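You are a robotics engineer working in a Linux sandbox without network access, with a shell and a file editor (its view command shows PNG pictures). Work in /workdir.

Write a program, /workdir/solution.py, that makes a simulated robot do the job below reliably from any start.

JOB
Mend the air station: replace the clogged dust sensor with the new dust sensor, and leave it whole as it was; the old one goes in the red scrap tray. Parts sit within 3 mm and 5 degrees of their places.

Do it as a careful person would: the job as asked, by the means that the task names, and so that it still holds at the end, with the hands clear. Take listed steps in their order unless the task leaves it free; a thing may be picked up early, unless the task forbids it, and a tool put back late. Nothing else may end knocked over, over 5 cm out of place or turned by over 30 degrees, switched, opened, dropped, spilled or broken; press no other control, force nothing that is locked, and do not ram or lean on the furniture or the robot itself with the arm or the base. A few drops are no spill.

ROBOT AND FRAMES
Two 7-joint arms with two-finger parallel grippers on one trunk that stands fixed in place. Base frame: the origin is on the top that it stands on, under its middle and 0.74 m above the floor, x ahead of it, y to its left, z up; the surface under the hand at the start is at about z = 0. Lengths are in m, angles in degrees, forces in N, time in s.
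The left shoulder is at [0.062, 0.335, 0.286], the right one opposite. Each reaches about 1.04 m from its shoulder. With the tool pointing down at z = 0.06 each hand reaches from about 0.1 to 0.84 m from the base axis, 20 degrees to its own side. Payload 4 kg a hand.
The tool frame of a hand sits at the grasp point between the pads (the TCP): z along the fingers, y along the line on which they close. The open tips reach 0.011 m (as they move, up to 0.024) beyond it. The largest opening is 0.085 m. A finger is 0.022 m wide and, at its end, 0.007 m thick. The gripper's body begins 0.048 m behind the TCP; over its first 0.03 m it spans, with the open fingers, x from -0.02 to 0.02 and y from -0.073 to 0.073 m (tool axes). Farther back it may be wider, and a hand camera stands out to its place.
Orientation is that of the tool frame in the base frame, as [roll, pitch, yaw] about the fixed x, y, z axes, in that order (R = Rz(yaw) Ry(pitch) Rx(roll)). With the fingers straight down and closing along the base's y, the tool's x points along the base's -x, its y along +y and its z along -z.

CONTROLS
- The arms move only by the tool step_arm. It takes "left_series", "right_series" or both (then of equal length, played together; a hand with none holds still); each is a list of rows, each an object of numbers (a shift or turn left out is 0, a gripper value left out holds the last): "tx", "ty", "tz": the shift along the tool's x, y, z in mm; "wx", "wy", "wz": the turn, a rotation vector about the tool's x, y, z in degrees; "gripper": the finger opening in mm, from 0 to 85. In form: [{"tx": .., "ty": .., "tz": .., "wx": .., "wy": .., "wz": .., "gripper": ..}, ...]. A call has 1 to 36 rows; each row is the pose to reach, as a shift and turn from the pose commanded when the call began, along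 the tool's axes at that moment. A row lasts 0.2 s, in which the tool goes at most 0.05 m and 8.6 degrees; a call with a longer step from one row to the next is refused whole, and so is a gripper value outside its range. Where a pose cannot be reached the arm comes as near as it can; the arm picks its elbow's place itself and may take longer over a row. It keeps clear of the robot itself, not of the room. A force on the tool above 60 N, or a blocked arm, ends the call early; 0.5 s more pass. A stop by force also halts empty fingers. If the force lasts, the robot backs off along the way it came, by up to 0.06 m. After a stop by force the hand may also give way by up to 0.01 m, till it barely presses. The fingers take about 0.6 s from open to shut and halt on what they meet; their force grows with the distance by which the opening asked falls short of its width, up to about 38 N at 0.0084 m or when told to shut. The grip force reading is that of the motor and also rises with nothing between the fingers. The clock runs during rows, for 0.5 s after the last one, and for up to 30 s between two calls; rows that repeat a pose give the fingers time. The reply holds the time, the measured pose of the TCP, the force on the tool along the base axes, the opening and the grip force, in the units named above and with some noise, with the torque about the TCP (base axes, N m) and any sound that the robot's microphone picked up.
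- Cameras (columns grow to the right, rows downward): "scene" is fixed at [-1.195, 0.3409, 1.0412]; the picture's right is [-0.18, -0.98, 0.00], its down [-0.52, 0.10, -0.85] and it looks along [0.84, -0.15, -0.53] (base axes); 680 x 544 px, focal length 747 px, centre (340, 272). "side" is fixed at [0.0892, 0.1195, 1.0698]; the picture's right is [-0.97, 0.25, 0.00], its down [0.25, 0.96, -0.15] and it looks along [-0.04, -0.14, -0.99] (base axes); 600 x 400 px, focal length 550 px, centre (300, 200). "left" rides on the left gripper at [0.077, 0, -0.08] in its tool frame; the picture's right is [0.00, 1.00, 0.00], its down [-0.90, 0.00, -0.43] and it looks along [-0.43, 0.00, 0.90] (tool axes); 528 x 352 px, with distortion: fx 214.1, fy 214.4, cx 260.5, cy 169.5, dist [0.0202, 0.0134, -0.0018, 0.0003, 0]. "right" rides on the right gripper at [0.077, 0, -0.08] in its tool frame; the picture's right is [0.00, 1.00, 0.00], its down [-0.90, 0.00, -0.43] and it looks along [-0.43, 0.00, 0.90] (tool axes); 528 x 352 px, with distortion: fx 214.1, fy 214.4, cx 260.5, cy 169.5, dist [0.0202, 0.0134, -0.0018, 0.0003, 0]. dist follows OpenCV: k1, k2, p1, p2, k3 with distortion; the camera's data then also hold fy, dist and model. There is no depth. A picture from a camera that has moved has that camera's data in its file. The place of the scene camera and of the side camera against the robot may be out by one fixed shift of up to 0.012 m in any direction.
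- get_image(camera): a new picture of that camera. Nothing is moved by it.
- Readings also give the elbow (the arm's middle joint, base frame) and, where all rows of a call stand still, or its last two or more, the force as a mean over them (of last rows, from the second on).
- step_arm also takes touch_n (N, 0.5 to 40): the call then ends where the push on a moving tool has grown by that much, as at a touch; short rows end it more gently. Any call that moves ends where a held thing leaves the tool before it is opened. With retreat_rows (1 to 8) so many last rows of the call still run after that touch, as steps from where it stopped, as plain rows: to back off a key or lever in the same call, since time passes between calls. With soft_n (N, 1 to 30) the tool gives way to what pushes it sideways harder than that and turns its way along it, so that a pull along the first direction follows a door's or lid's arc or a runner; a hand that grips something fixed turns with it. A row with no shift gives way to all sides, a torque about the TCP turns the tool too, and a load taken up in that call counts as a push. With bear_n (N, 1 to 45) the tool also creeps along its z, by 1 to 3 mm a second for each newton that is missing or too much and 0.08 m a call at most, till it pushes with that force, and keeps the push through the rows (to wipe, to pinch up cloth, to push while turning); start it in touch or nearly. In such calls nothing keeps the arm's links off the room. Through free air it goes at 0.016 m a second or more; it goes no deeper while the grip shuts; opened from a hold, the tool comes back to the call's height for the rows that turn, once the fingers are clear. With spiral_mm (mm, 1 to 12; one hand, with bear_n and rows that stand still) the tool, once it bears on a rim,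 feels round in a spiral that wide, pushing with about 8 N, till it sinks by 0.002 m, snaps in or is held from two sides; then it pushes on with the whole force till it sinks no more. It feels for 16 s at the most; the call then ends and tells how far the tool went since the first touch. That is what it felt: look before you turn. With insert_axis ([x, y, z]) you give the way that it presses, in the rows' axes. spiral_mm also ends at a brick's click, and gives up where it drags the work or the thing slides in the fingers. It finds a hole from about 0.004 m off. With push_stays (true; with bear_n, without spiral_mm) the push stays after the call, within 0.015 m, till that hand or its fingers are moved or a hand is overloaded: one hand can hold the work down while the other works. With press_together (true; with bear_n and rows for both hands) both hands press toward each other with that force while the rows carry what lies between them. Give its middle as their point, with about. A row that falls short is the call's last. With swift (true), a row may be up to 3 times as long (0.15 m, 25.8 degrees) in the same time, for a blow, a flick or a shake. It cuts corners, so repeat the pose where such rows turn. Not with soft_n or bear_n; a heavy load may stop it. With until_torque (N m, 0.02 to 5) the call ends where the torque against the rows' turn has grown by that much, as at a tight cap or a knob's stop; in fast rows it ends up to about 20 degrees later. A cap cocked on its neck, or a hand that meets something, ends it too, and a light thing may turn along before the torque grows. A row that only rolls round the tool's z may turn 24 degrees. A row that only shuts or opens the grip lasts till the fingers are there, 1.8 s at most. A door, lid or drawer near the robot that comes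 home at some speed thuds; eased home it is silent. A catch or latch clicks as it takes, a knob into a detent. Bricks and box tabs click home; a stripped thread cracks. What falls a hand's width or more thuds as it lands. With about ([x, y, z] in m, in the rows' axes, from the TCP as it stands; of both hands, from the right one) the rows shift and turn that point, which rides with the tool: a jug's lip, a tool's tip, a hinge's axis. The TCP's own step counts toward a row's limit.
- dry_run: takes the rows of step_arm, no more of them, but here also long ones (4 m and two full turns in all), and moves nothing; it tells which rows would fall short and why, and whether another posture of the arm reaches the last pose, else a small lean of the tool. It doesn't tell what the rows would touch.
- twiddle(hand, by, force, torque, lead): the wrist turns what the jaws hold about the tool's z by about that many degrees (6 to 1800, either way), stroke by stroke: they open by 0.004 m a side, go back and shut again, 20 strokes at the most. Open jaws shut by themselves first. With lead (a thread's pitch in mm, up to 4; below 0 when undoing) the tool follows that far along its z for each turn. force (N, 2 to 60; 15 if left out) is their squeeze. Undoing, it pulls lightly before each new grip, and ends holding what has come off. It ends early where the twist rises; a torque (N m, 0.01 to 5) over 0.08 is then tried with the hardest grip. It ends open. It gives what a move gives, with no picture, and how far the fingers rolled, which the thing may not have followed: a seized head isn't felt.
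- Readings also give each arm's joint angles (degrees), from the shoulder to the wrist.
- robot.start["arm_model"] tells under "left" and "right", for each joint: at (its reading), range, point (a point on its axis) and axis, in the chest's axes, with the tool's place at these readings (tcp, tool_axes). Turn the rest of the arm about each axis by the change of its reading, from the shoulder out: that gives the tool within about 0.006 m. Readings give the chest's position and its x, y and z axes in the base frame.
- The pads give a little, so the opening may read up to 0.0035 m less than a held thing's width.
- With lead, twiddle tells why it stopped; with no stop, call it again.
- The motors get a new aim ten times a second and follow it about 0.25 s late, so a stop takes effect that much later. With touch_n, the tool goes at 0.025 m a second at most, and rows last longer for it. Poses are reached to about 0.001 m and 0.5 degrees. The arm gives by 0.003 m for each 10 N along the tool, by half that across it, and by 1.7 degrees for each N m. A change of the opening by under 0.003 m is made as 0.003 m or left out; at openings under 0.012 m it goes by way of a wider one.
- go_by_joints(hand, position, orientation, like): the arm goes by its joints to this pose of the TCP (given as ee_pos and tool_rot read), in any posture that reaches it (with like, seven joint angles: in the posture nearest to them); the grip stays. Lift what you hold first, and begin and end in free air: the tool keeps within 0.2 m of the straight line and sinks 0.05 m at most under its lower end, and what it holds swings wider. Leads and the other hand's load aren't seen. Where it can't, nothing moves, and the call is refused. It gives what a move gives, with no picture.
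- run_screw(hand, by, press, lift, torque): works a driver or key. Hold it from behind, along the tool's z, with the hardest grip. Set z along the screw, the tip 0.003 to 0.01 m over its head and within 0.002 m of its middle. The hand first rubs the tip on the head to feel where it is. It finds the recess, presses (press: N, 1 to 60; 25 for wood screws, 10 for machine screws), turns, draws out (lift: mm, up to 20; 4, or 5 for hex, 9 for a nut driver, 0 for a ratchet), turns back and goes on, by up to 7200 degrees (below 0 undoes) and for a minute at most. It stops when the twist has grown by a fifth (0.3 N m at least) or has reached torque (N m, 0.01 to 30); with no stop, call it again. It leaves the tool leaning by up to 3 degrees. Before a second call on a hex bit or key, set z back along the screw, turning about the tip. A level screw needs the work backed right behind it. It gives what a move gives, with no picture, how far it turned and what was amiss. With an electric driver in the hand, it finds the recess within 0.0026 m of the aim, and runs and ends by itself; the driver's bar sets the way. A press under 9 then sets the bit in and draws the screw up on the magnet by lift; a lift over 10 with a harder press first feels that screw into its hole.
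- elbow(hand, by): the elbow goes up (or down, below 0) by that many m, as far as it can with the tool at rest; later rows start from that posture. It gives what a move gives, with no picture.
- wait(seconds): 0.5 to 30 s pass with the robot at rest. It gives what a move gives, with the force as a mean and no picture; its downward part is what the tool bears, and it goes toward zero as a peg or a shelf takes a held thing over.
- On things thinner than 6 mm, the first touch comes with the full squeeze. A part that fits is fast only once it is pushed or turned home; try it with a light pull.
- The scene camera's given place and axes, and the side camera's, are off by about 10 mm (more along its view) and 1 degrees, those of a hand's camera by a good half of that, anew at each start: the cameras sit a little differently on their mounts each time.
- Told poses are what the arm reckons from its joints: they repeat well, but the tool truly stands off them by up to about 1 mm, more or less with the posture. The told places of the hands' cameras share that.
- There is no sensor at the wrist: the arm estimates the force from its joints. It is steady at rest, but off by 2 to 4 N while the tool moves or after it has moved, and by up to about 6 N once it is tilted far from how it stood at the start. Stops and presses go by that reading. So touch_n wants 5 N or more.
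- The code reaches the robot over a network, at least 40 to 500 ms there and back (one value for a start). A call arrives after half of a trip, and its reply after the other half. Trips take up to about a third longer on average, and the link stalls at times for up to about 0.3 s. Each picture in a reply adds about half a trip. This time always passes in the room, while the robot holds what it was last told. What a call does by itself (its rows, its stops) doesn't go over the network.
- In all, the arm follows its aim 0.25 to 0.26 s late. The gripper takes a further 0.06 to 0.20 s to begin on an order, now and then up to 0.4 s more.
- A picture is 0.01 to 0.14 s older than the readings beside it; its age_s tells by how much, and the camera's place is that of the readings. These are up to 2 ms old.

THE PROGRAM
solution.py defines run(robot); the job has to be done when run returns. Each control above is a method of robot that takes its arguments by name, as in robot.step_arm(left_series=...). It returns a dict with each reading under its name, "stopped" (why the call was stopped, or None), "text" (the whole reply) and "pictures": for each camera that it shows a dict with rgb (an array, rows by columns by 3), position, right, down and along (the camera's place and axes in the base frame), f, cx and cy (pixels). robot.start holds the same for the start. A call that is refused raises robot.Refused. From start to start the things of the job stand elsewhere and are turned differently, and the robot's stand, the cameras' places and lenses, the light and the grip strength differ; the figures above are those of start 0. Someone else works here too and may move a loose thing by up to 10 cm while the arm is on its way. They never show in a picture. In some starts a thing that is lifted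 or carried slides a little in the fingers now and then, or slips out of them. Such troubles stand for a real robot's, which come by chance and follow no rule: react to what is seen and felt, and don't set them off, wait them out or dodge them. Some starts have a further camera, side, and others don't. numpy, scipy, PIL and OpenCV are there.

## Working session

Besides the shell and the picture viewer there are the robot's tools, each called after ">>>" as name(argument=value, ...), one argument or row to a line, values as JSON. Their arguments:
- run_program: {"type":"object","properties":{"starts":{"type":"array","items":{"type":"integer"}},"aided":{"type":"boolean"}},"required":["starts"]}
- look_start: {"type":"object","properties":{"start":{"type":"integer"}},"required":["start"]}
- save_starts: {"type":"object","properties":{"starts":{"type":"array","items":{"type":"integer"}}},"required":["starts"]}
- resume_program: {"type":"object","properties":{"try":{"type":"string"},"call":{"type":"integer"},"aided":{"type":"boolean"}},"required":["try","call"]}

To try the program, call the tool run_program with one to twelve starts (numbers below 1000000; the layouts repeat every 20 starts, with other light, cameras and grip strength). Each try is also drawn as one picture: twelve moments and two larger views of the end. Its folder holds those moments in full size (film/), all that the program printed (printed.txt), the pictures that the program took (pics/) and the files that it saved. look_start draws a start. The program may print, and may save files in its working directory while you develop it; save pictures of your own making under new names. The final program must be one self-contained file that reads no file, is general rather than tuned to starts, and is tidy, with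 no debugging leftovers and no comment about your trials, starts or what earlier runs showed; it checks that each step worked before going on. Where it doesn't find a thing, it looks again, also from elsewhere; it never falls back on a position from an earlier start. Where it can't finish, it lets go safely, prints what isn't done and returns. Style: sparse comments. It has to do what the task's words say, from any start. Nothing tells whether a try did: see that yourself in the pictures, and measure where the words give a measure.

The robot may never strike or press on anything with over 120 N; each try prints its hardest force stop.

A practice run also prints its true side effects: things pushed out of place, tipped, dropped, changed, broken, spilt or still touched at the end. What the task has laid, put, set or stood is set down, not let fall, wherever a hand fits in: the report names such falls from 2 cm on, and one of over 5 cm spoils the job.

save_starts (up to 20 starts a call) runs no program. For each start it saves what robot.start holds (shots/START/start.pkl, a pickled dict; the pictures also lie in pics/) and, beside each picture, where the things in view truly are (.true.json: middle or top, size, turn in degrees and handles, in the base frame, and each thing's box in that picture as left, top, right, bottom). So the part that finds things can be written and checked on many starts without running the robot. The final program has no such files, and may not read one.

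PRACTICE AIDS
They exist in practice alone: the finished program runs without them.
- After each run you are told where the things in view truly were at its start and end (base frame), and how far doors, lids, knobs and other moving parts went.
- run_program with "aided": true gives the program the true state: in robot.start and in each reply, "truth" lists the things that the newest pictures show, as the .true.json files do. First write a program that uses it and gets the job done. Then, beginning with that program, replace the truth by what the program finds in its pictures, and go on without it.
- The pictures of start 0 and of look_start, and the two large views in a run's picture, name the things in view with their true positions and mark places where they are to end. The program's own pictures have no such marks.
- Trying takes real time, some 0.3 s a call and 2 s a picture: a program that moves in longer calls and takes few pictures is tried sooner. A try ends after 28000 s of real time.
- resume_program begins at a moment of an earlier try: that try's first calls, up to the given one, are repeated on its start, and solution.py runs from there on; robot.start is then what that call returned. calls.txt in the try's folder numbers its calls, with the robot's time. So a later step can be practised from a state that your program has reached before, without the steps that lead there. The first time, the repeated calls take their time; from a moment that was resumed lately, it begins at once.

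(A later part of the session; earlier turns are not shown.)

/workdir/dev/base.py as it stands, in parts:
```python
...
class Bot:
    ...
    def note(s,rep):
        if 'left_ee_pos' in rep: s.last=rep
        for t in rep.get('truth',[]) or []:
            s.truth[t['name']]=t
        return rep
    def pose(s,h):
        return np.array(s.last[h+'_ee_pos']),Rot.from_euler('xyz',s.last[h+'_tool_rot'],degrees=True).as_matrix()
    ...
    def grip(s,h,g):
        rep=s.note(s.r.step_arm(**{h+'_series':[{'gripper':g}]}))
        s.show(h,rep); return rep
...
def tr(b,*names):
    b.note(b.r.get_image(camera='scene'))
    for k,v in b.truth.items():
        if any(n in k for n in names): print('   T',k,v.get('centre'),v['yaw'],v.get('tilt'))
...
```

>>> resume_program(
  try="009_start14",
  call=117,
  aided=true,
)

```text
start 14: the program ran to its end; ended at 240 s after 88 calls; force stops 0; side effects: as hood is still touched; picture: runs/012_start14/film.png
truly, at the start (base frame, m): air station base middle [0.317, -0.043, 0.024], turned -87.0 degrees; new dust sensor middle [0.237, -0.221, 0.011], turned -75.0 degrees; air station hood middle [0.317, -0.043, 0.032], turned -87.0 degrees; red scrap tray top [0.44, -0.112, 0.004], turned -90.0 degrees; orange power switch middle [0.436, 0.279, 0.089], slid to 0.0 (shut 0.0, open 0.016); blue patch lead middle [0.33, 0.188, 0.003]; scrap tray middle [0.44, -0.112, 0.011], turned -90.0 degrees; green patch lead middle [0.24, 0.188, 0.003]; patch chart middle [0.637, 0.365, 0.187], turned -90.0 degrees; blue plug middle [0.352, 0.315, 0.006], turned 0.0 degrees; blue plug middle [0.308, 0.315, 0.006], turned 0.0 degrees; green plug middle [0.262, 0.315, 0.006], turned 0.0 degrees; green plug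 middle [0.218, 0.315, 0.006], turned 0.0 degrees; yellow plug middle [0.352, 0.416, 0.006], turned -180.0 degrees; yellow plug middle [0.308, 0.416, 0.006], turned -180.0 degrees
truly, at the end (base frame, m): air station base middle [0.317, -0.044, 0.024], turned -87.0 degrees; new dust sensor middle [0.237, -0.221, 0.011], turned -75.0 degrees; clamp bar middle [0.215, -0.06, 0.005], turned -87.0 degrees; air station hood middle [0.318, -0.043, 0.033], turned -87.0 degrees; clogged dust sensor middle [0.44, -0.111, 0.015], turned -90.0 degrees; red scrap tray top [0.44, -0.112, 0.004], turned -90.0 degrees; scrap tray middle [0.44, -0.112, 0.011], turned -90.0 degrees; orange power switch middle [0.436, 0.279, 0.089], slid to 0.0 (shut 0.0, open 0.016); blue patch lead middle [0.33, 0.188, 0.003]; green patch lead middle [0.24, 0.188, 0.003]; blue plug middle [0.308, 0.315, 0.006], turned 0.0 degrees; green plug middle [0.262, 0.315, 0.006], turned 0.0 degrees; blue plug middle [0.352, 0.315, 0.006], turned 0.0 degrees; green plug middle [0.218, 0.315, 0.006], turned 0.0 degrees; yellow plug middle [0.308, 0.416, 0.006], turned -180.0 degrees; red plug middle [0.262, 0.416, 0.006], turned -180.0 degrees
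truly, parts that move: orange power switch slides from 0 (shut) to 16 (open) mm: 0 at the start, 0 to 0 on the way, 0 at the end
8] stopped in row 3 ( None
t 218.5 r [0.3161, -0.0431, 0.0488] [179.8, 0.0, -87.0] F [1.5, -1.8, -1.1] M [0.3, 0.1, 0.16] op 0.0569 34.4 oF [-0.3, -0.2, -0.5] want [ 0.3156 -0.0431  0.049 ]
t 219.3 r [0.3176, -0.0433, 0.0489] [179.7, 0.0, -86.9] F [-0.9, -1.2, -1.1] M [0.25, 0.1, 0.17] op 0.0569 35.0 oF [-0.3, -0.2, -0.5] want [ 0.3184 -0.0429  0.049 ]
fine [[0.8, 0.4, 0.1], [0.4, 0.3, 0.1], [-0.4, 0.4, 0.2], [-0.7, -0.1, -0.1]]
0 -1.4
  sink [0.3191, -0.0429, 0.0488] [2.5, -2.3, -1.4] stopped in row 4 ( None
t 225.7 r [0.3186, -0.0428, 0.0488] [180.0, -0.1, -86.9] F [3.5, -2.1, -2.0] M [0.14, 0.14, 0.24] op 0.0569 35.2 oF [-0.3, -0.1, -0.5] want [ 0.3184 -0.0429  0.049 ]
   T air station base [0.319, -0.044, 0.024] -87.0 0
   T air station hood [0.319, -0.043, 0.033] -87.0 0
t 226.7 r [0.3175, -0.0425, 0.0491] [-179.8, -0.2, -86.9] F [5.5, -2.5, -2.4] M [0.14, 0.14, 0.19] op 0.0569 34.6 oF [-0.4, -0.2, -0.5] want [ 0.317 -0.043  0.049]
fine [[-0.5, -0.5, -0.1], [0.3, -0.1, 0.0], [0.2, -0.1, 0.1]]
  sink [0.3168, -0.0429, 0.0488] [3.7, -1.9, -1.0] stopped in row 4 ( None
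t 231.3 r [0.3169, -0.0426, 0.0487] [179.9, 0.1, -86.9] F [3.3, -1.9, 0.9] M [0.24, 0.27, 0.2] op 0.0569 34.6 oF [-0.3, -0.2, -0.6] want [ 0.3168 -0.0429  0.0478]
t 232.5 r [0.317, -0.0427, 0.0487] [180.0, 0.2, -86.8] F [3.1, -1.2, 3.0] M [0.22, 0.3, 0.19] op 0.0569 35.2 oF [-0.3, -0.2, -0.5] want [ 0.3168 -0.0429  0.0468]
t 233.7 r [0.3169, -0.0427, 0.0486] [180.0, 0.2, -86.9] F [4.2, -1.9, 5.1] M [0.2, 0.33, 0.22] op 0.0569 35.2 oF [-0.3, -0.2, -0.5] want [ 0.3168 -0.0429  0.0458]
t 234.9 r [0.317, -0.0427, 0.0486] [180.0, 0.2, -86.9] F [2.4, -1.9, 7.6] M [0.18, 0.31, 0.21] op 0.0569 34.5 oF [-0.3, -0.1, -0.5] want [ 0.3168 -0.0429  0.0448]
t 236.1 r [0.317, -0.0427, 0.0486] [180.0, 0.2, -86.9] F [3.5, -2.7, 9.7] M [0.16, 0.34, 0.2] op 0.0569 35.2 oF [-0.3, -0.2, -0.5] want [ 0.3168 -0.0429  0.0438]
t 237.3 r [0.3171, -0.0425, 0.0485] [180.0, 0.2, -86.9] F [1.7, -2.7, 12.3] M [0.15, 0.35, 0.2] op 0.0569 34.6 oF [-0.4, -0.2, -0.6] want [ 0.3168 -0.0429  0.0428]
t 238.5 r [0.3172, -0.0424, 0.0485] [180.0, 0.2, -86.9] F [2.8, -3.6, 14.4] M [0.14, 0.36, 0.19] op 0.0569 34.7 oF [-0.3, -0.1, -0.6] want [ 0.3168 -0.0429  0.0418]
t 239.7 r [0.3174, -0.0426, 0.0483] [180.0, 0.2, -86.9] F [2.5, -4.1, 16.8] M [0.14, 0.38, 0.2] op 0.0569 34.5 oF [-0.3, -0.2, -0.5] want [ 0.3168 -0.0429  0.0408]
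   T air station base [0.317, -0.044, 0.024] -87.0 0
   T air station hood [0.318, -0.043, 0.033] -87.0 0
```

```bash
cd /workdir; grep -v "^t " runs/012_start14/printed.txt | cut -c1-150 | head -40; grep "^t " runs/012_start14/printed.txt | head -8 | cut -c1-120
```

```text
goj right [  15.   13.    0.  126.    0.   41. -102.]
[14.0, 12.9, -1.5, 125.8, 0.6, 41.3, -102.7]
fine [[-0.2, -0.7, 0.4], [0.1, 0.3, -0.1], [-0.2, 0.4, 0.0], [-0.1, 0.3, 0.1]]
fine [[0.2, -0.6, -0.3], [0.4, -0.4, -0.1], [0.3, 0.5, -0.1], [0.0, -0.3, -0.3]]
0 0
  sink [0.3175, -0.0431, 0.0445] [1.7, 0.1, -1.5] stopped in row 9 ( None
fine [[0.0, -0.5, 0.3], [0.4, 0.8, -0.4], [0.2, -0.4, 0.1], [-0.8, 0.0, 0.2]]
0.7 0
  sink [0.3164, -0.0438, 0.0446] [1.5, -2.2, -0.4] stopped in row 8 ( None
fine [[-0.3, 0.2, -0.2], [-0.2, 0.2, 0.0], [0.8, -0.6, 0.6], [-0.2, 0.8, -0.2]]
-0.7 0
  sink [0.3173, -0.0411, 0.0447] [1.6, -2.4, -0.6] stopped in row 7 ( None
fine [[-0.1, 1.0, 0.2], [0.5, -0.6, 1.0], [-0.5, 0.4, -0.7], [0.4, -0.4, -0.5]]
1.4 0
  sink [0.317, -0.0441, 0.045] [2.5, -1.3, -0.6] stopped in row 7 ( None
fine [[-0.4, 1.1, -0.4], [-0.1, -1.2, -0.1], [-0.5, -0.7, -0.1], [0.3, 0.5, 0.1]]
-1.4 0
  sink [0.3164, -0.0424, 0.0489] [2.1, -1.4, 0.0] stopped in row 3 ( None
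fine [[-0.5, -0.5, 0.1], [-0.3, -0.2, 0.0], [0.2, 0.4, 0.0], [0.1, 0.4, 0.0]]
0 0.7
  sink [0.3162, -0.0433, 0.049] [2.5, -2.0, -0.1] stopped in row 4 ( None
fine [[0.8, -0.4, 0.0], [0.9, 0.0, 0.0], [-0.3, 0.1, 0.3], [-0.7, -0.1, 0.2]]
0 -0.7
  sink [0.3182, -0.043, 0.0486] [1.9, -2.5, 0.1] stopped in row 4 ( None
fine [[-1.6, -0.1, 0.0], [0.7, -0.5, -0.1], [0.4, -0.3, 0.1], [0.4, 0.0, 0.0]]
0 1.4
  sink [0.3153, -0.0431, 0.0488] [2.6, -2.3, -0.8] stopped in row 3 ( None
fine [[0.8, 0.4, 0.1], [0.4, 0.3, 0.1], [-0.4, 0.4, 0.2], [-0.7, -0.1, -0.1]]
0 -1.4
  sink [0.3191, -0.0429, 0.0488] [2.5, -2.3, -1.4] stopped in row 4 ( None
   T air station base [0.319, -0.044, 0.024] -87.0 0
   T air station hood [0.319, -0.043, 0.033] -87.0 0
fine [[-0.5, -0.5, -0.1], [0.3, -0.1, 0.0], [0.2, -0.1, 0.1]]
  sink [0.3168, -0.0429, 0.0488] [3.7, -1.9, -1.0] stopped in row 4 ( None
   T air station base [0.317, -0.044, 0.024] -87.0 0
   T air station hood [0.318, -0.043, 0.033] -87.0 0
t 145.1 r [0.3504, -0.2498, 0.15] [-180.0, -0.1, -86.9] F [0.3, -1.3, -1.5] M [0.13, -0.17, 0.04] op 0.0852 0.0 oF [-0.5
t 146.9 r [0.3502, -0.2433, 0.0306] [179.9, -0.1, -86.9] F [0.6, -2.0, -1.2] M [0.12, 0.0, 0.11] op 0.0852 0.0 oF [-0.5,
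t 152.7 r [0.35, -0.244, 0.0312] [179.9, -0.2, -87.2] F [1.0, -2.5, -0.4] M [0.28, 0.0, 0.08] op 0.0571 34.6 oF [-0.5, -
t 153.8 r [0.3493, -0.2435, 0.0905] [-180.0, -0.2, -86.8] F [0.3, -2.9, -1.6] M [0.43, -0.11, 0.06] op 0.0571 34.4 oF [-
t 156.3 r [0.3172, -0.0436, 0.0906] [179.8, 0.2, -86.8] F [3.3, -1.8, -2.4] M [0.2, 0.32, -0.01] op 0.0571 34.9 oF [-0.4
t 158.8 r [0.3168, -0.0424, 0.0493] [179.8, 0.2, -86.8] F [1.5, 0.3, -0.9] M [-0.16, 0.06, 0.12] op 0.0571 34.8 oF [-0.5
t 166.5 r [0.317, -0.0431, 0.049] [-179.8, 0.2, -87.1] F [2.3, -1.2, -1.6] M [0.18, 0.22, 0.0] op 0.0571 35.0 oF [-0.4, 
t 167.3 r [0.317, -0.0432, 0.0487] [-179.9, 0.2, -87.1] F [2.2, -1.2, -1.6] M [0.18, 0.24, -0.01] op 0.0571 34.9 oF [-0.
```

```bash
cd /workdir; cat dev/base.py dev/ik.py > solution.py; cat >> solution.py <<'EOF'
def rel(b,h,d,n=1,hold=0):
    q,Q=b.pose(h)
    rows=[dict(zip(('tx','ty','tz'),map(float,Q.T@np.array(d)*(i+1)/n))) for i in range(n)]
    rep=b.note(b.r.step_arm(**{h+'_series':rows+[rows[-1]]*hold})); return rep
def run(robot):
    b=Bot(robot); h='right'; o='left'
    for i in range(12):
        rep=rel(b,h,[0,0,-1],hold=2); print(rep[h+'_ee_pos'],rep[h+'_wrist_force'],rep.get('heard'))
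        if rep.get('heard'): break
    tr(b,'air')
    rel(b,h,[0,0,8+i],4); b.grip(h,85); rel(b,h,[0,0,40],2); tr(b,'air')
    p0=b.pose(h)[0]; acc=np.zeros(3)
    def rep(tag): print(tag,np.round((b.pose(h)[0]-p0)*1000-acc,1),b.last[h+'_tool_rot'])
    for i in range(2): b.note(robot.wait(seconds=1)); rep('wait')
    for i in range(2): rel(b,h,[0,0,0]); rep('zero')
    for d in ([.3,0,0],[.3,0,0],[.3,0,0],[-.3,0,0],[-.3,0,0],[0,.3,0],[0,.3,0],[0,-.3,0],[0,-.3,0],[0,0,-1],[0,0,-1],[0,0,-1],[0,0,-1]):
        rel(b,h,d); acc+=d; rep(d)
    b.note(robot.wait(seconds=1)); rep('wait')
    for d in ([0,0,20],[0,0,-20],[20,0,0],[-20,0,0]):
        rel(b,h,d,4); acc+=d; rep(d);  b.note(robot.wait(seconds=1)); rep('wait')
EOF
```

```text
(no output)
```

>>> resume_program(
  try="012_start14",
  call=205,
  aided=true,
)

```text
start 14: the program ran to its end; ended at 275 s after 32 calls; force stops 0; side effects: none; picture: runs/013_start14/film.png
truly, at the start (base frame, m): air station base middle [0.317, -0.043, 0.024], turned -87.0 degrees; new dust sensor middle [0.237, -0.221, 0.011], turned -75.0 degrees; air station hood middle [0.317, -0.043, 0.032], turned -87.0 degrees; red scrap tray top [0.44, -0.112, 0.004], turned -90.0 degrees; orange power switch middle [0.436, 0.279, 0.089], slid to 0.0 (shut 0.0, open 0.016); blue patch lead middle [0.33, 0.188, 0.003]; scrap tray middle [0.44, -0.112, 0.011], turned -90.0 degrees; green patch lead middle [0.24, 0.188, 0.003]; patch chart middle [0.637, 0.365, 0.187], turned -90.0 degrees; blue plug middle [0.352, 0.315, 0.006], turned 0.0 degrees; blue plug middle [0.308, 0.315, 0.006], turned 0.0 degrees; green plug middle [0.262, 0.315, 0.006], turned 0.0 degrees; green plug middle [0.218, 0.315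, 0.006], turned 0.0 degrees; yellow plug middle [0.352, 0.416, 0.006], turned -180.0 degrees; yellow plug middle [0.308, 0.416, 0.006], turned -180.0 degrees
truly, at the end (base frame, m): air station base middle [0.317, -0.043, 0.024], turned -87.0 degrees; new dust sensor middle [0.237, -0.221, 0.011], turned -75.0 degrees; clamp bar middle [0.215, -0.06, 0.005], turned -87.0 degrees; air station hood middle [0.317, -0.043, 0.032], turned -87.0 degrees; clogged dust sensor middle [0.44, -0.111, 0.015], turned -90.0 degrees; red scrap tray top [0.44, -0.112, 0.004], turned -90.0 degrees; scrap tray middle [0.44, -0.112, 0.011], turned -90.0 degrees; orange power switch middle [0.436, 0.279, 0.089], slid to 0.0 (shut 0.0, open 0.016); blue patch lead middle [0.33, 0.188, 0.003]; green patch lead middle [0.24, 0.188, 0.003]; blue plug middle [0.308, 0.315, 0.006], turned 0.0 degrees; green plug middle [0.262, 0.315, 0.006], turned 0.0 degrees; blue plug middle [0.352, 0.315, 0.006], turned 0.0 degrees; green plug middle [0.218, 0.315, 0.006], turned 0.0 degrees; yellow plug middle [0.308, 0.416, 0.006], turned -180.0 degrees; red plug middle [0.262, 0.416, 0.006], turned -180.0 degrees
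truly, parts that move: orange power switch slides from 0 (shut) to 16 (open) mm: 0 at the start, 0 to 0 on the way, 0 at the end
[0.3171, -0.0428, 0.0433] [0.0, -2.7, 19.0] snap
   T air station base [0.317, -0.042, 0.024] -87.0 0
   T air station hood [0.317, -0.042, 0.032] -87.0 0
t 244.4 r [0.3169, -0.0431, 0.0432] [179.9, -0.1, -86.8] F [1.4, -0.4, 0.9] M [0.04, 0.13, 0.0] op 0.0848 0.0 oF [-0.4, -0.2, -0.5] want None
   T air station base [0.317, -0.043, 0.024] -87.0 0
   T air station hood [0.317, -0.043, 0.032] -87.0 0
wait [ 0.   0.  -0.1] [179.9, -0.1, -86.8]
wait [0. 0. 0.] [179.9, -0.1, -86.8]
zero [0. 0. 0.] [179.9, -0.1, -86.8]
zero [0. 0. 0.] [179.9, -0.1, -86.8]
[0.3, 0, 0] [-0.3  0.   0. ] [179.9, -0.1, -86.8]
[0.3, 0, 0] [-0.6  0.   0. ] [179.9, -0.1, -86.8]
[0.3, 0, 0] [ 0.4 -0.1  0.1] [179.9, -0.1, -86.8]
[-0.3, 0, 0] [ 0.6 -0.1  0. ] [179.9, -0.1, -86.8]
[-0.3, 0, 0] [-0.3  0.  -0.1] [179.9, -0.1, -86.8]
[0, 0.3, 0] [-0.2 -0.3  0. ] [179.9, -0.1, -86.8]
[0, 0.3, 0] [-0.   0.6  0. ] [179.9, -0.1, -86.8]
[0, -0.3, 0] [-0.1  0.8 -0.1] [179.9, -0.1, -86.8]
[0, -0.3, 0] [-0.1  0.  -0.2] [179.9, -0.1, -86.8]
[0, 0, -1] [-0.   0.1 -0.2] [179.9, -0.1, -86.8]
[0, 0, -1] [-0.3  0.1 -0.3] [179.9, -0.1, -86.8]
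[0, 0, -1] [-0.3 -0.1 -0.4] [179.9, -0.1, -86.8]
[0, 0, -1] [-0.6 -0.2 -0.5] [179.9, -0.1, -86.8]
wait [-0.6 -0.2 -0.4] [179.9, -0.1, -86.8]
[0, 0, 20] [0.2 0.2 0.5] [-180.0, -0.1, -86.8]
wait [0.1 0.1 0.2] [179.9, -0.1, -86.8]
[0, 0, -20] [ 0.1  0.2 -0.2] [179.9, -0.1, -86.8]
wait [ 0.2  0.3 -0. ] [179.9, -0.1, -86.8]
[20, 0, 0] [-0.2  0.1  0.1] [179.9, -0.1, -86.8]
wait [-0.1  0.2  0.2] [179.9, -0.1, -86.8]
[-20, 0, 0] [ 0.2 -0.2 -0.4] [-180.0, -0.1, -86.8]
wait [ 0.4 -0.2 -0.5] [179.9, -0.1, -86.8]
```

```bash
cd /workdir; cut -c1-130 runs/013*/printed.txt
```

```text
[0.3171, -0.0428, 0.0433] [0.0, -2.7, 19.0] snap
   T air station base [0.317, -0.042, 0.024] -87.0 0
   T air station hood [0.317, -0.042, 0.032] -87.0 0
t 244.4 r [0.3169, -0.0431, 0.0432] [179.9, -0.1, -86.8] F [1.4, -0.4, 0.9] M [0.04, 0.13, 0.0] op 0.0848 0.0 oF [-0.4, -0.2, -0.5
   T air station base [0.317, -0.043, 0.024] -87.0 0
   T air station hood [0.317, -0.043, 0.032] -87.0 0
wait [ 0.   0.  -0.1] [179.9, -0.1, -86.8]
wait [0. 0. 0.] [179.9, -0.1, -86.8]
zero [0. 0. 0.] [179.9, -0.1, -86.8]
zero [0. 0. 0.] [179.9, -0.1, -86.8]
[0.3, 0, 0] [-0.3  0.   0. ] [179.9, -0.1, -86.8]
[0.3, 0, 0] [-0.6  0.   0. ] [179.9, -0.1, -86.8]
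[0.3, 0, 0] [ 0.4 -0.1  0.1] [179.9, -0.1, -86.8]
[-0.3, 0, 0] [ 0.6 -0.1  0. ] [179.9, -0.1, -86.8]
[-0.3, 0, 0] [-0.3  0.  -0.1] [179.9, -0.1, -86.8]
[0, 0.3, 0] [-0.2 -0.3  0. ] [179.9, -0.1, -86.8]
[0, 0.3, 0] [-0.   0.6  0. ] [179.9, -0.1, -86.8]
[0, -0.3, 0] [-0.1  0.8 -0.1] [179.9, -0.1, -86.8]
[0, -0.3, 0] [-0.1  0.  -0.2] [179.9, -0.1, -86.8]
[0, 0, -1] [-0.   0.1 -0.2] [179.9, -0.1, -86.8]
[0, 0, -1] [-0.3  0.1 -0.3] [179.9, -0.1, -86.8]
[0, 0, -1] [-0.3 -0.1 -0.4] [179.9, -0.1, -86.8]
[0, 0, -1] [-0.6 -0.2 -0.5] [179.9, -0.1, -86.8]
wait [-0.6 -0.2 -0.4] [179.9, -0.1, -86.8]
[0, 0, 20] [0.2 0.2 0.5] [-180.0, -0.1, -86.8]
wait [0.1 0.1 0.2] [179.9, -0.1, -86.8]
[0, 0, -20] [ 0.1  0.2 -0.2] [179.9, -0.1, -86.8]
wait [ 0.2  0.3 -0. ] [179.9, -0.1, -86.8]
[20, 0, 0] [-0.2  0.1  0.1] [179.9, -0.1, -86.8]
wait [-0.1  0.2  0.2] [179.9, -0.1, -86.8]
[-20, 0, 0] [ 0.2 -0.2 -0.4] [-180.0, -0.1, -86.8]
wait [ 0.4 -0.2 -0.5] [179.9, -0.1, -86.8]
```

```bash
cd /workdir && ls && ls dev runs && cat dev/base.py dev/ik.py
```

```text
dev
pics
runs
shots
solution.py
start0
dev:
base.py
ik.py
kin.py
mont.py
ortho.py

runs:
002_start4
003_start4
004_start14
005_start14
006_start14
007_start14
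008_start14
009_start14
010_start14
011_start14
012_start14
013_start14
import numpy as np, cv2, pickle, math
from scipy.spatial.transform import Rotation as Rot

def down(yaw,tilt=0):
    """tool pointing down; the tool's x (camera side) points along heading yaw (deg); tilt leans the wrist to that side"""
    c,s=math.cos(math.radians(yaw)),math.sin(math.radians(yaw))
    a=math.radians(tilt)
    u=np.array([c,s,0.]); up=np.array([0,0,1.])
    z=-u*math.sin(a)-up*math.cos(a); x=u*math.cos(a)-up*math.sin(a)
    return np.column_stack([x,np.cross(z,x),z])
def tipz(w): return 0.011+math.sqrt(0.057**2-(w/2-0.0052)**2)-0.0431
class Bot:
    def __init__(s,robot):
        s.r=robot; s.last=robot.start; s.n=0; s.truth={}; s.cmd={}
        s.note(robot.start)
    def note(s,rep):
        if 'left_ee_pos' in rep: s.last=rep
        for t in rep.get('truth',[]) or []:
            s.truth[t['name']]=t
        return rep
    def pose(s,h):
        return np.array(s.last[h+'_ee_pos']),Rot.from_euler('xyz',s.last[h+'_tool_rot'],degrees=True).as_matrix()
    def rows(s,h,p,R,step=0.04,turn=8,grip=None):
        p0,R0=s.cmd.get(h) or s.pose(h)
        d=R0.T@(np.array(p)-p0); w=Rot.from_matrix(R0.T@R).as_rotvec(degrees=True)
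        n=max(1,int(math.ceil(max(np.linalg.norm(d)/step,np.linalg.norm(w)/turn))))
        out=[]
        for i in range(1,n+1):
            a=i/n
            r=dict(zip(('tx','ty','tz','wx','wy','wz'),map(float,np.r_[d*1000*a,w*a])))
            if grip is not None: r['gripper']=grip
            out.append(r)
        return out
    def dry(s,h,p,R):
        rep=s.r.dry_run(**{h+'_series':s.rows(h,p,R)[:36]}); print('DRY',h,np.round(p,3),rep['text'][:900]); return rep
    def move(s,h,p,R=None,step=0.04,turn=8,grip=None,hold=0,**kw):
        if R is None: R=(s.cmd.get(h) or s.pose(h))[1]
        rows=s.rows(h,p,R,step,turn,grip)
        rows+= [rows[-1]]*hold
        assert len(rows)<=36
        rep=s.note(s.r.step_arm(**{h+'_series':rows},**kw))
        s.show(h,rep,p)
        s.cmd[h]=(np.array(p,float),R)
        if rep['stopped'] or kw or np.linalg.norm(s.pose(h)[0]-p)>0.008: s.cmd[h]=None
        return rep
    def show(s,h,rep,p=None):
        o='left' if h=='right' else 'right'
        print('t',rep['time'],h[0],rep[h+'_ee_pos'],rep[h+'_tool_rot'],'F',rep[h+'_wrist_force'],'M',rep[h+'_moment'],'op',rep[h+'_opening'],rep[h+'_gripper_force'],'oF',rep[o+'_wrist_force'],'want',None if p is None else np.round(p,4))
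        extra=[l for l in rep['text'].split('\n') if not l.startswith(('left_','right_','time','chest')) and 'allow a turn' not in l]
        if extra: print('    ',extra)
    def grip(s,h,g):
        rep=s.note(s.r.step_arm(**{h+'_series':[{'gripper':g}]}))
        s.show(h,rep); return rep
    def snap(s,cam,name):
        rep=s.note(s.r.get_image(camera=cam))
        pic=rep['pictures'][cam]
        cv2.imwrite(name+'.png',pic['rgb'][:,:,::-1])
        pickle.dump((pic,{k:v for k,v in s.last.items() if k!='pictures'},rep.get('truth')),open(name+'.pkl','wb'))
        return pic
def tr(b,*names):
    b.note(b.r.get_image(camera='scene'))
    for k,v in b.truth.items():
        if any(n in k for n in names): print('   T',k,v.get('centre'),v['yaw'],v.get('tilt'))
def fine(b,h,p,R,n=4):
    errs=[]
    for i in range(n):
        q,Q=b.pose(h); e=np.array(p)-q; errs.append(np.round(e*1000,1).tolist())
        if np.abs(e[:2]).max()<0.00021 and abs(e[2])<0.0005: break
        d=Q.T@e*1000; w=Rot.from_matrix(Q.T@R).as_rotvec(degrees=True)
        b.note(b.r.step_arm(**{h+'_series':[dict(zip(('tx','ty','tz','wx','wy','wz'),map(float,np.r_[d,w])))]*2}))
    print('fine',errs); b.cmd[h]=None
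def sink(b,h,d,touch=6,step=0.001):
    q,Q=b.pose(h); n=int(round(d/step))
    rows=[dict(zip(('tx','ty','tz'),map(float,Q.T@[0,0,-step*1000*(i+1)]))) for i in range(n)]
    rep=b.note(b.r.step_arm(**{h+'_series':rows},touch_n=touch)); b.cmd[h]=None
    print('  sink',rep[h+'_ee_pos'],rep[h+'_wrist_force'],(rep['stopped'] or '')[:18],rep.get('heard'))
LIM=np.array([175,126,175,145,175,117,175.])
SIGN={'left':np.array([-1,1,1,1,1,1,1.]),'right':np.array([1,1,-1,1,-1,1,-1.])}
SHOULDER={'left':np.array([0.06,0.33,0.2858]),'right':np.array([0.06,-0.33,0.2858])}
L1,L2,L3=0.4208,0.3143,0.3095
def postures(h,p,R,sw=np.arange(-100,101,5.)):
    S=SHOULDER[h]; W=np.asarray(p)-L3*R[:,2]; d=np.linalg.norm(W-S); n=(W-S)/d
    c=(d*d-L1*L1-L2*L2)/(2*L1*L2)
    if abs(c)>=1: return np.zeros((0,7)),np.zeros((0,3))
    q4=math.acos(c)
    a=(d*d+L1*L1-L2*L2)/(2*d); r=math.sqrt(L1*L1-a*a)
    e1=np.array([0,0,1.])-n*n[2]; e1/=np.linalg.norm(e1); e2=np.cross(n,e1)
    s=np.radians(sw)[:,None]
    E=S+a*n+r*(np.cos(s)*e1+np.sin(s)*e2)
    z3=(E-S)/L1; z4=(W-E)/L2
    y=np.cross(z3,z4); y/=np.linalg.norm(y,axis=1)[:,None]
    R3=np.stack([np.cross(y,z3),y,z3],2); R4=np.stack([np.cross(y,z4),y,z4],2)
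    def zyz(M): return np.stack([np.arctan2(M[:,1,2],M[:,0,2]),np.arccos(np.clip(M[:,2,2],-1,1)),np.arctan2(M[:,2,1],-M[:,2,0])],1)
    A=zyz(R3); B=zyz(R4.transpose(0,2,1)@(R*[-1,-1,1]))
    q=np.degrees(np.c_[A,np.full(len(A),q4),B])
    f=q.copy(); f[:,0]+=180; f[:,1]*=-1; f[:,2]+=180
    q=np.r_[q,f]; q=(q*SIGN[h]+180)%360-180
    return q,np.r_[E,E]
def goj(b,h,p,R,sw=None):
    q,E=postures(h,p,R,np.arange(-60,61,5.) if sw is None else np.array([sw]))
    n=len(q)//2; q=q[:n]
    k=(LIM-np.abs(q))[:,[0,1,2,4,5,6]].min(1).clip(0,40)-0.1*np.abs(q[:,2])
    q=q[k.argmax()]
    print('goj',h,np.round(q))
    try:
        rep=b.note(b.r.go_by_joints(hand=h,position=[float(v) for v in p],orientation=[float(v) for v in Rot.from_matrix(R).as_euler('xyz',degrees=True)],like=[float(v) for v in q]))
    except b.r.Refused as e:
        print('REFUSED',e); return None
    b.show(h,rep,p); print(rep[h+'_joint angles']); b.cmd[h]=(np.array(p),R)
    return rep
```

```bash
cd /workdir && cat dev/ortho.py dev/mont.py dev/kin.py; cat shots/0/pics/000_right.true.json | head -c 3000; cat shots/0/pics/000_right.json
```

```text
import numpy as np, cv2, pickle, sys
def proj(pic,P):
    R=np.array([pic['right'],pic['down'],pic['along']]); X=(P-pic['position'])@R.T
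    x,y=X[...,0]/X[...,2],X[...,1]/X[...,2]
    k1,k2,p1,p2,k3=pic.get('dist',np.zeros(5)); r=x*x+y*y; g=1+k1*r+k2*r*r+k3*r**3
    xd=x*g+2*p1*x*y+p2*(r+2*x*x); yd=y*g+p1*(r+2*y*y)+2*p2*x*y
    return np.stack([pic['f']*xd+pic['cx'],pic.get('fy',pic['f'])*yd+pic['cy']],-1)
def ortho(pic,c,yaw,z,w,h,res):
    a=np.radians(yaw); u=np.array([np.cos(a),np.sin(a),0]); v=np.array([-np.sin(a),np.cos(a),0])
    xs=np.arange(-w,w,res); ys=np.arange(h,-h,-res)
    P=np.array([c[0],c[1],z])+xs[None,:,None]*u+ys[:,None,None]*v
    m=proj(pic,P).astype(np.float32)
    return cv2.remap(pic['rgb'],m[...,0],m[...,1],cv2.INTER_CUBIC)
import sys, cv2, numpy as np
out=sys.argv[1]; cols=int(sys.argv[2]); sc=float(sys.argv[3])
ims=[]
for a in sys.argv[4:]:
    f,*c=a.split(':')
    im=cv2.imread(f)
    if c:
        x0,y0,x1,y1=map(int,c[0].split(',')); im=im[y0:y1,x0:x1]
    im=cv2.resize(im,None,fx=sc,fy=sc,interpolation=cv2.INTER_CUBIC)
    cv2.putText(im,f.split('/')[-1][:-4],(3,14),0,0.5,(0,255,255),1)
    ims.append(im)
H=max(i.shape[0] for i in ims); W=max(i.shape[1] for i in ims)
rows=(len(ims)+cols-1)//cols
o=np.zeros((rows*H,cols*W,3),np.uint8)
for k,i in enumerate(ims): o[(k//cols)*H:(k//cols)*H+i.shape[0],(k%cols)*W:(k%cols)*W+i.shape[1]]=i
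cv2.imwrite(out,o)
import numpy as np, pickle
from scipy.spatial.transform import Rotation as Rot
np.set_printoptions(precision=4,suppress=True,linewidth=200)
def fk(m,q):
    R=np.eye(3); t=np.zeros(3); P=[];A=[]
    for p,a,d in zip(np.array(m['point']),np.array(m['axis']),np.radians(np.array(q)-m['at'])):
        a=a/np.linalg.norm(a)
        P.append(R@p+t); A.append(R@a)
        r=Rot.from_rotvec(a*d).as_matrix()
        t=R@(p-r@p)+t; R=R@r
    return np.array(P),np.array(A),R@np.array(m['tcp'])+t,R@np.array(m['tool_axes']).T
if __name__=='__main__':
  for s in (0,4):
    d=pickle.load(open(f'shots/{s}/start.pkl','rb'))
    for h in ('left','right'):
        P,A,p,R=fk(d['arm_model'][h],np.zeros(7))
        print(h); print(np.c_[P,A]); print(p); print(R)
  for s in range(20):
    d=pickle.load(open(f'shots/{s}/start.pkl','rb')); print(s,d['left_joint angles'],d['right_joint angles'])
{"time_s": 0.0, "things": [{"name": "air station base", "centre": [0.125, 0.154, 0.024], "size": [0.132, 0.08, 0.048], "yaw": -109.0, "tilt": 0, "foot_top_z": [0.0, 0.048]}, {"name": "new dust sensor", "centre": [0.074, -0.073, 0.011], "size": [0.044, 0.034, 0.022], "yaw": 53.0, "tilt": 0, "foot_top_z": [0.0, 0.022]}, {"name": "air station hood", "centre": [0.125, 0.154, 0.032], "size": [0.101, 0.057, 0.04], "yaw": -109.0, "tilt": 0, "foot_top_z": [0.012, 0.052]}, {"name": "red scrap tray", "top": [0.192, -0.022, 0.004], "size": [0.08, 0.062], "yaw": -148.0}, {"name": "orange power switch", "centre": [0.47, 0.207, 0.089], "handles": [[0.47, 0.207, 0.091]], "moves": "slides", "axis": [0.71, -0.71, 0.0], "now": 0.0, "shut_open": [0.0, 0.016], "box": [361, 194, 377, 209]}, {"name": "red plug", "centre": [0.413, 0.458, 0.006], "size": [0.014, 0.012, 0.047], "yaw": 135.0, "tilt": 90, "foot_top_z":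 [0.0, 0.012], "box": [503, 131, 528, 155]}, {"name": "blue patch lead", "centre": [0.331, 0.218, 0.003], "corners": [[0.39, 0.307, 0.006], [0.256, 0.171, 0.002], [0.289, 0.143, 0.002], [0.421, 0.276, 0.006]], "top_z": 0.006, "box": [324, 30, 424, 150]}, {"name": "red plug", "centre": [0.444, 0.427, 0.006], "size": [0.014, 0.012, 0.047], "yaw": 135.0, "tilt": 90, "foot_top_z": [0.0, 0.012], "box": [473, 150, 496, 173]}, {"name": "scrap tray", "centre": [0.192, -0.022, 0.011], "size": [0.09, 0.072, 0.022], "yaw": -148.0, "tilt": 0, "foot_top_z": [0.0, 0.022], "box": [173, -18, 246, 27]}, {"name": "patch chart", "centre": [0.674, 0.125, 0.187], "size": [0.42, 0.125, 0.374], "yaw": -135.0, "tilt": 0, "foot_top_z": [0.0, 0.374], "box": [179, 179, 374, 356]}, {"name": "yellow plug", "centre": [0.476, 0.394, 0.006], "size": [0.014, 0.012, 0.047], "yaw": 135.0, "tilt": 90, "foot_top_z": [0.0, 0.012], "box": [444, 167, 466, 189]}, {"name": "green plug", "centre": [0.341, 0.386, 0.006], "size": [0.014, 0.012, 0.047], "yaw": -45.0, "tilt": 90, "foot_top_z": [0.0, 0.012], "box": [477, 83, 504, 113]}, {"name": "green plug", "centre": [0.372, 0.355, 0.006], "size": [0.014, 0.012, 0.047], "yaw": -45.0, "tilt": 90, "foot_top_z": [0.0, 0.012], "box": [447, 107, 470, 133]}, {"name": "yellow plug", "centre": [0.507, 0.363, 0.006], "size": [0.014, 0.012, 0.047], "yaw": 135.0, "tilt": 90, "foot_top_z": [0.0, 0.012], "box": [421, 183, 440, 203]}, {"name": "blue plug", "centre": [0.405, 0.323, 0.006], "size": [0.014, 0.012, 0.047], "yaw": -45.0, "tilt": 90, "foot_top_z": [0.0, 0.012], "box": [417, 129, 440, 153]}, {"name": "blue plug", "centre": [0.436, 0.292, 0.006], "size": [0.014, 0.012, 0.047], "yaw": -45.0, "tilt": 90, "foot_top_z": [0.0, 0.012], "box": [393, 147, 413, 169]}]}{"position":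 [0.2964, 0.0477, 0.3571], "right": [0.0002, 1.0, -0.0002], "down": [0.903, -0.0001, 0.4299], "along": [0.4299, -0.0003, -0.903], "f": 214.1, "cx": 260.5, "cy": 169.5, "fy": 214.4, "dist": [0.0202, 0.0134, -0.0018, 0.0003, 0], "model": "radial", "age_s": 0.024}
```

```bash
cd /workdir && python dev/mont.py pics/m.png 4 0.6 $(for s in 0 1 2 3 4 5 6 7 8 9 10 11 12 13 14 15 16 17 18 19; do echo shots/$s/pics/000_side.png; done) && python - <<'E'
import json
for s in range(20):
    T={}
    for c in ('scene','side','left','right'):
        for t in json.load(open(f'shots/{s}/pics/000_{c}.true.json'))['things']: T[t['name']]=t
    import pickle
    d=pickle.load(open(f'shots/{s}/start.pkl','rb'))
    f=lambda n:(tuple(T[n]['centre'][:2]),T[n]['yaw']) if n in T else None
    print(s,f('air station base'),f('new dust sensor'),f('scrap tray'),d['left_ee_pos'],d['right_ee_pos'])
E
```

```text
0 ((0.125, 0.154), -109.0) ((0.074, -0.073), 53.0) ((0.192, -0.022), -148.0) [0.4054, 0.4782, 0.3264] [0.373, 0.0474, 0.2774]
1 ((0.144, 0.157), 161.0) ((0.086, -0.063), -28.0) ((0.221, -0.006), -126.0) [0.4244, 0.6213, 0.2659] [0.3713, 0.0564, 0.2464]
2 ((0.255, 0.097), -137.0) ((0.156, -0.061), -62.0) ((0.303, -0.037), -135.0) [0.5622, 0.4191, 0.256] [0.4471, -0.1077, 0.281]
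3 ((0.254, -0.02), -83.0) ((0.16, -0.143), -76.0) ((0.417, -0.066), -9.0) [0.3687, 0.0766, 0.3373] [0.4645, -0.283, 0.2524]
4 ((0.206, -0.05), -90.0) ((0.47, -0.129), 94.0) ((0.352, -0.006), -11.0) [0.3667, 0.0837, 0.3288] [0.4531, -0.3001, 0.3081]
5 ((0.209, 0.119), -163.0) ((0.137, -0.061), -73.0) ((0.303, -0.037), -135.0) [0.4313, 0.3307, 0.3166] [0.5355, -0.092, 0.2507]
6 ((0.206, 0.011), -105.0) ((0.428, -0.037), 20.0) ((0.375, -0.147), 170.0) [0.428, 0.1674, 0.3048] [0.496, -0.2224, 0.2665]
7 ((0.272, 0.11), -139.0) ((0.223, -0.042), -48.0) ((0.341, 0.018), 125.0) [0.4152, 0.3502, 0.2936] [0.4579, -0.0409, 0.2577]
8 ((0.212, -0.072), -114.0) ((0.308, 0.051), 174.0) ((0.371, -0.191), -121.0) [0.4563, 0.0546, 0.2779] [0.425, -0.3394, 0.2725]
9 ((0.237, 0.192), -161.0) ((0.053, 0.126), 100.0) ((0.2, 0.016), 157.0) [0.4341, 0.4523, 0.3445] [0.369, 0.074, 0.3382]
10 ((0.316, 0.093), -104.0) ((0.147, 0.201), -88.0) ((0.237, -0.059), 70.0) [0.4049, 0.3634, 0.3099] [0.459, -0.0322, 0.2506]
11 ((0.238, -0.12), -68.0) ((0.273, 0.059), 122.0) ((0.386, -0.203), 3.0) [0.5415, 0.0476, 0.328] [0.4402, -0.447, 0.2803]
12 ((0.193, 0.137), -180.0) ((0.319, 0.032), -124.0) ((0.257, -0.055), 28.0) [0.4417, 0.4562, 0.2608] [0.376, -0.0091, 0.2666]
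13 ((0.376, 0.01), -71.0) ((0.177, -0.161), -159.0) ((0.39, -0.17), 48.0) [0.3674, 0.0821, 0.3423] [0.458, -0.2939, 0.3063]
14 ((0.317, -0.043), -87.0) ((0.237, -0.221), -75.0) ((0.44, -0.112), -90.0) [0.4502, 0.0939, 0.2595] [0.5086, -0.4246, 0.3277]
15 ((0.211, 0.144), -135.0) ((0.166, -0.013), 122.0) ((0.257, -0.054), 66.0) [0.5011, 0.5484, 0.2737] [0.3749, -0.0337, 0.2882]
16 ((0.277, -0.009), -97.0) ((0.407, 0.05), -42.0) ((0.427, -0.162), -42.0) [0.4284, 0.1688, 0.3009] [0.4912, -0.2314, 0.246]
17 ((0.185, 0.116), -111.0) ((0.143, -0.057), -155.0) ((0.308, 0.03), 3.0) [0.5109, 0.5126, 0.3039] [0.3755, -0.0256, 0.2847]
18 ((0.333, 0.069), -164.0) ((0.082, 0.068), 143.0) ((0.221, -0.057), 155.0) [0.375, 0.2666, 0.3132] [0.372, -0.0562, 0.3444]
19 ((0.22, 0.111), -126.0) ((0.135, 0.011), -101.0) ((0.33, 0.04), 42.0) [0.5063, 0.557, 0.2472] [0.3737, -0.0449, 0.3259]
```

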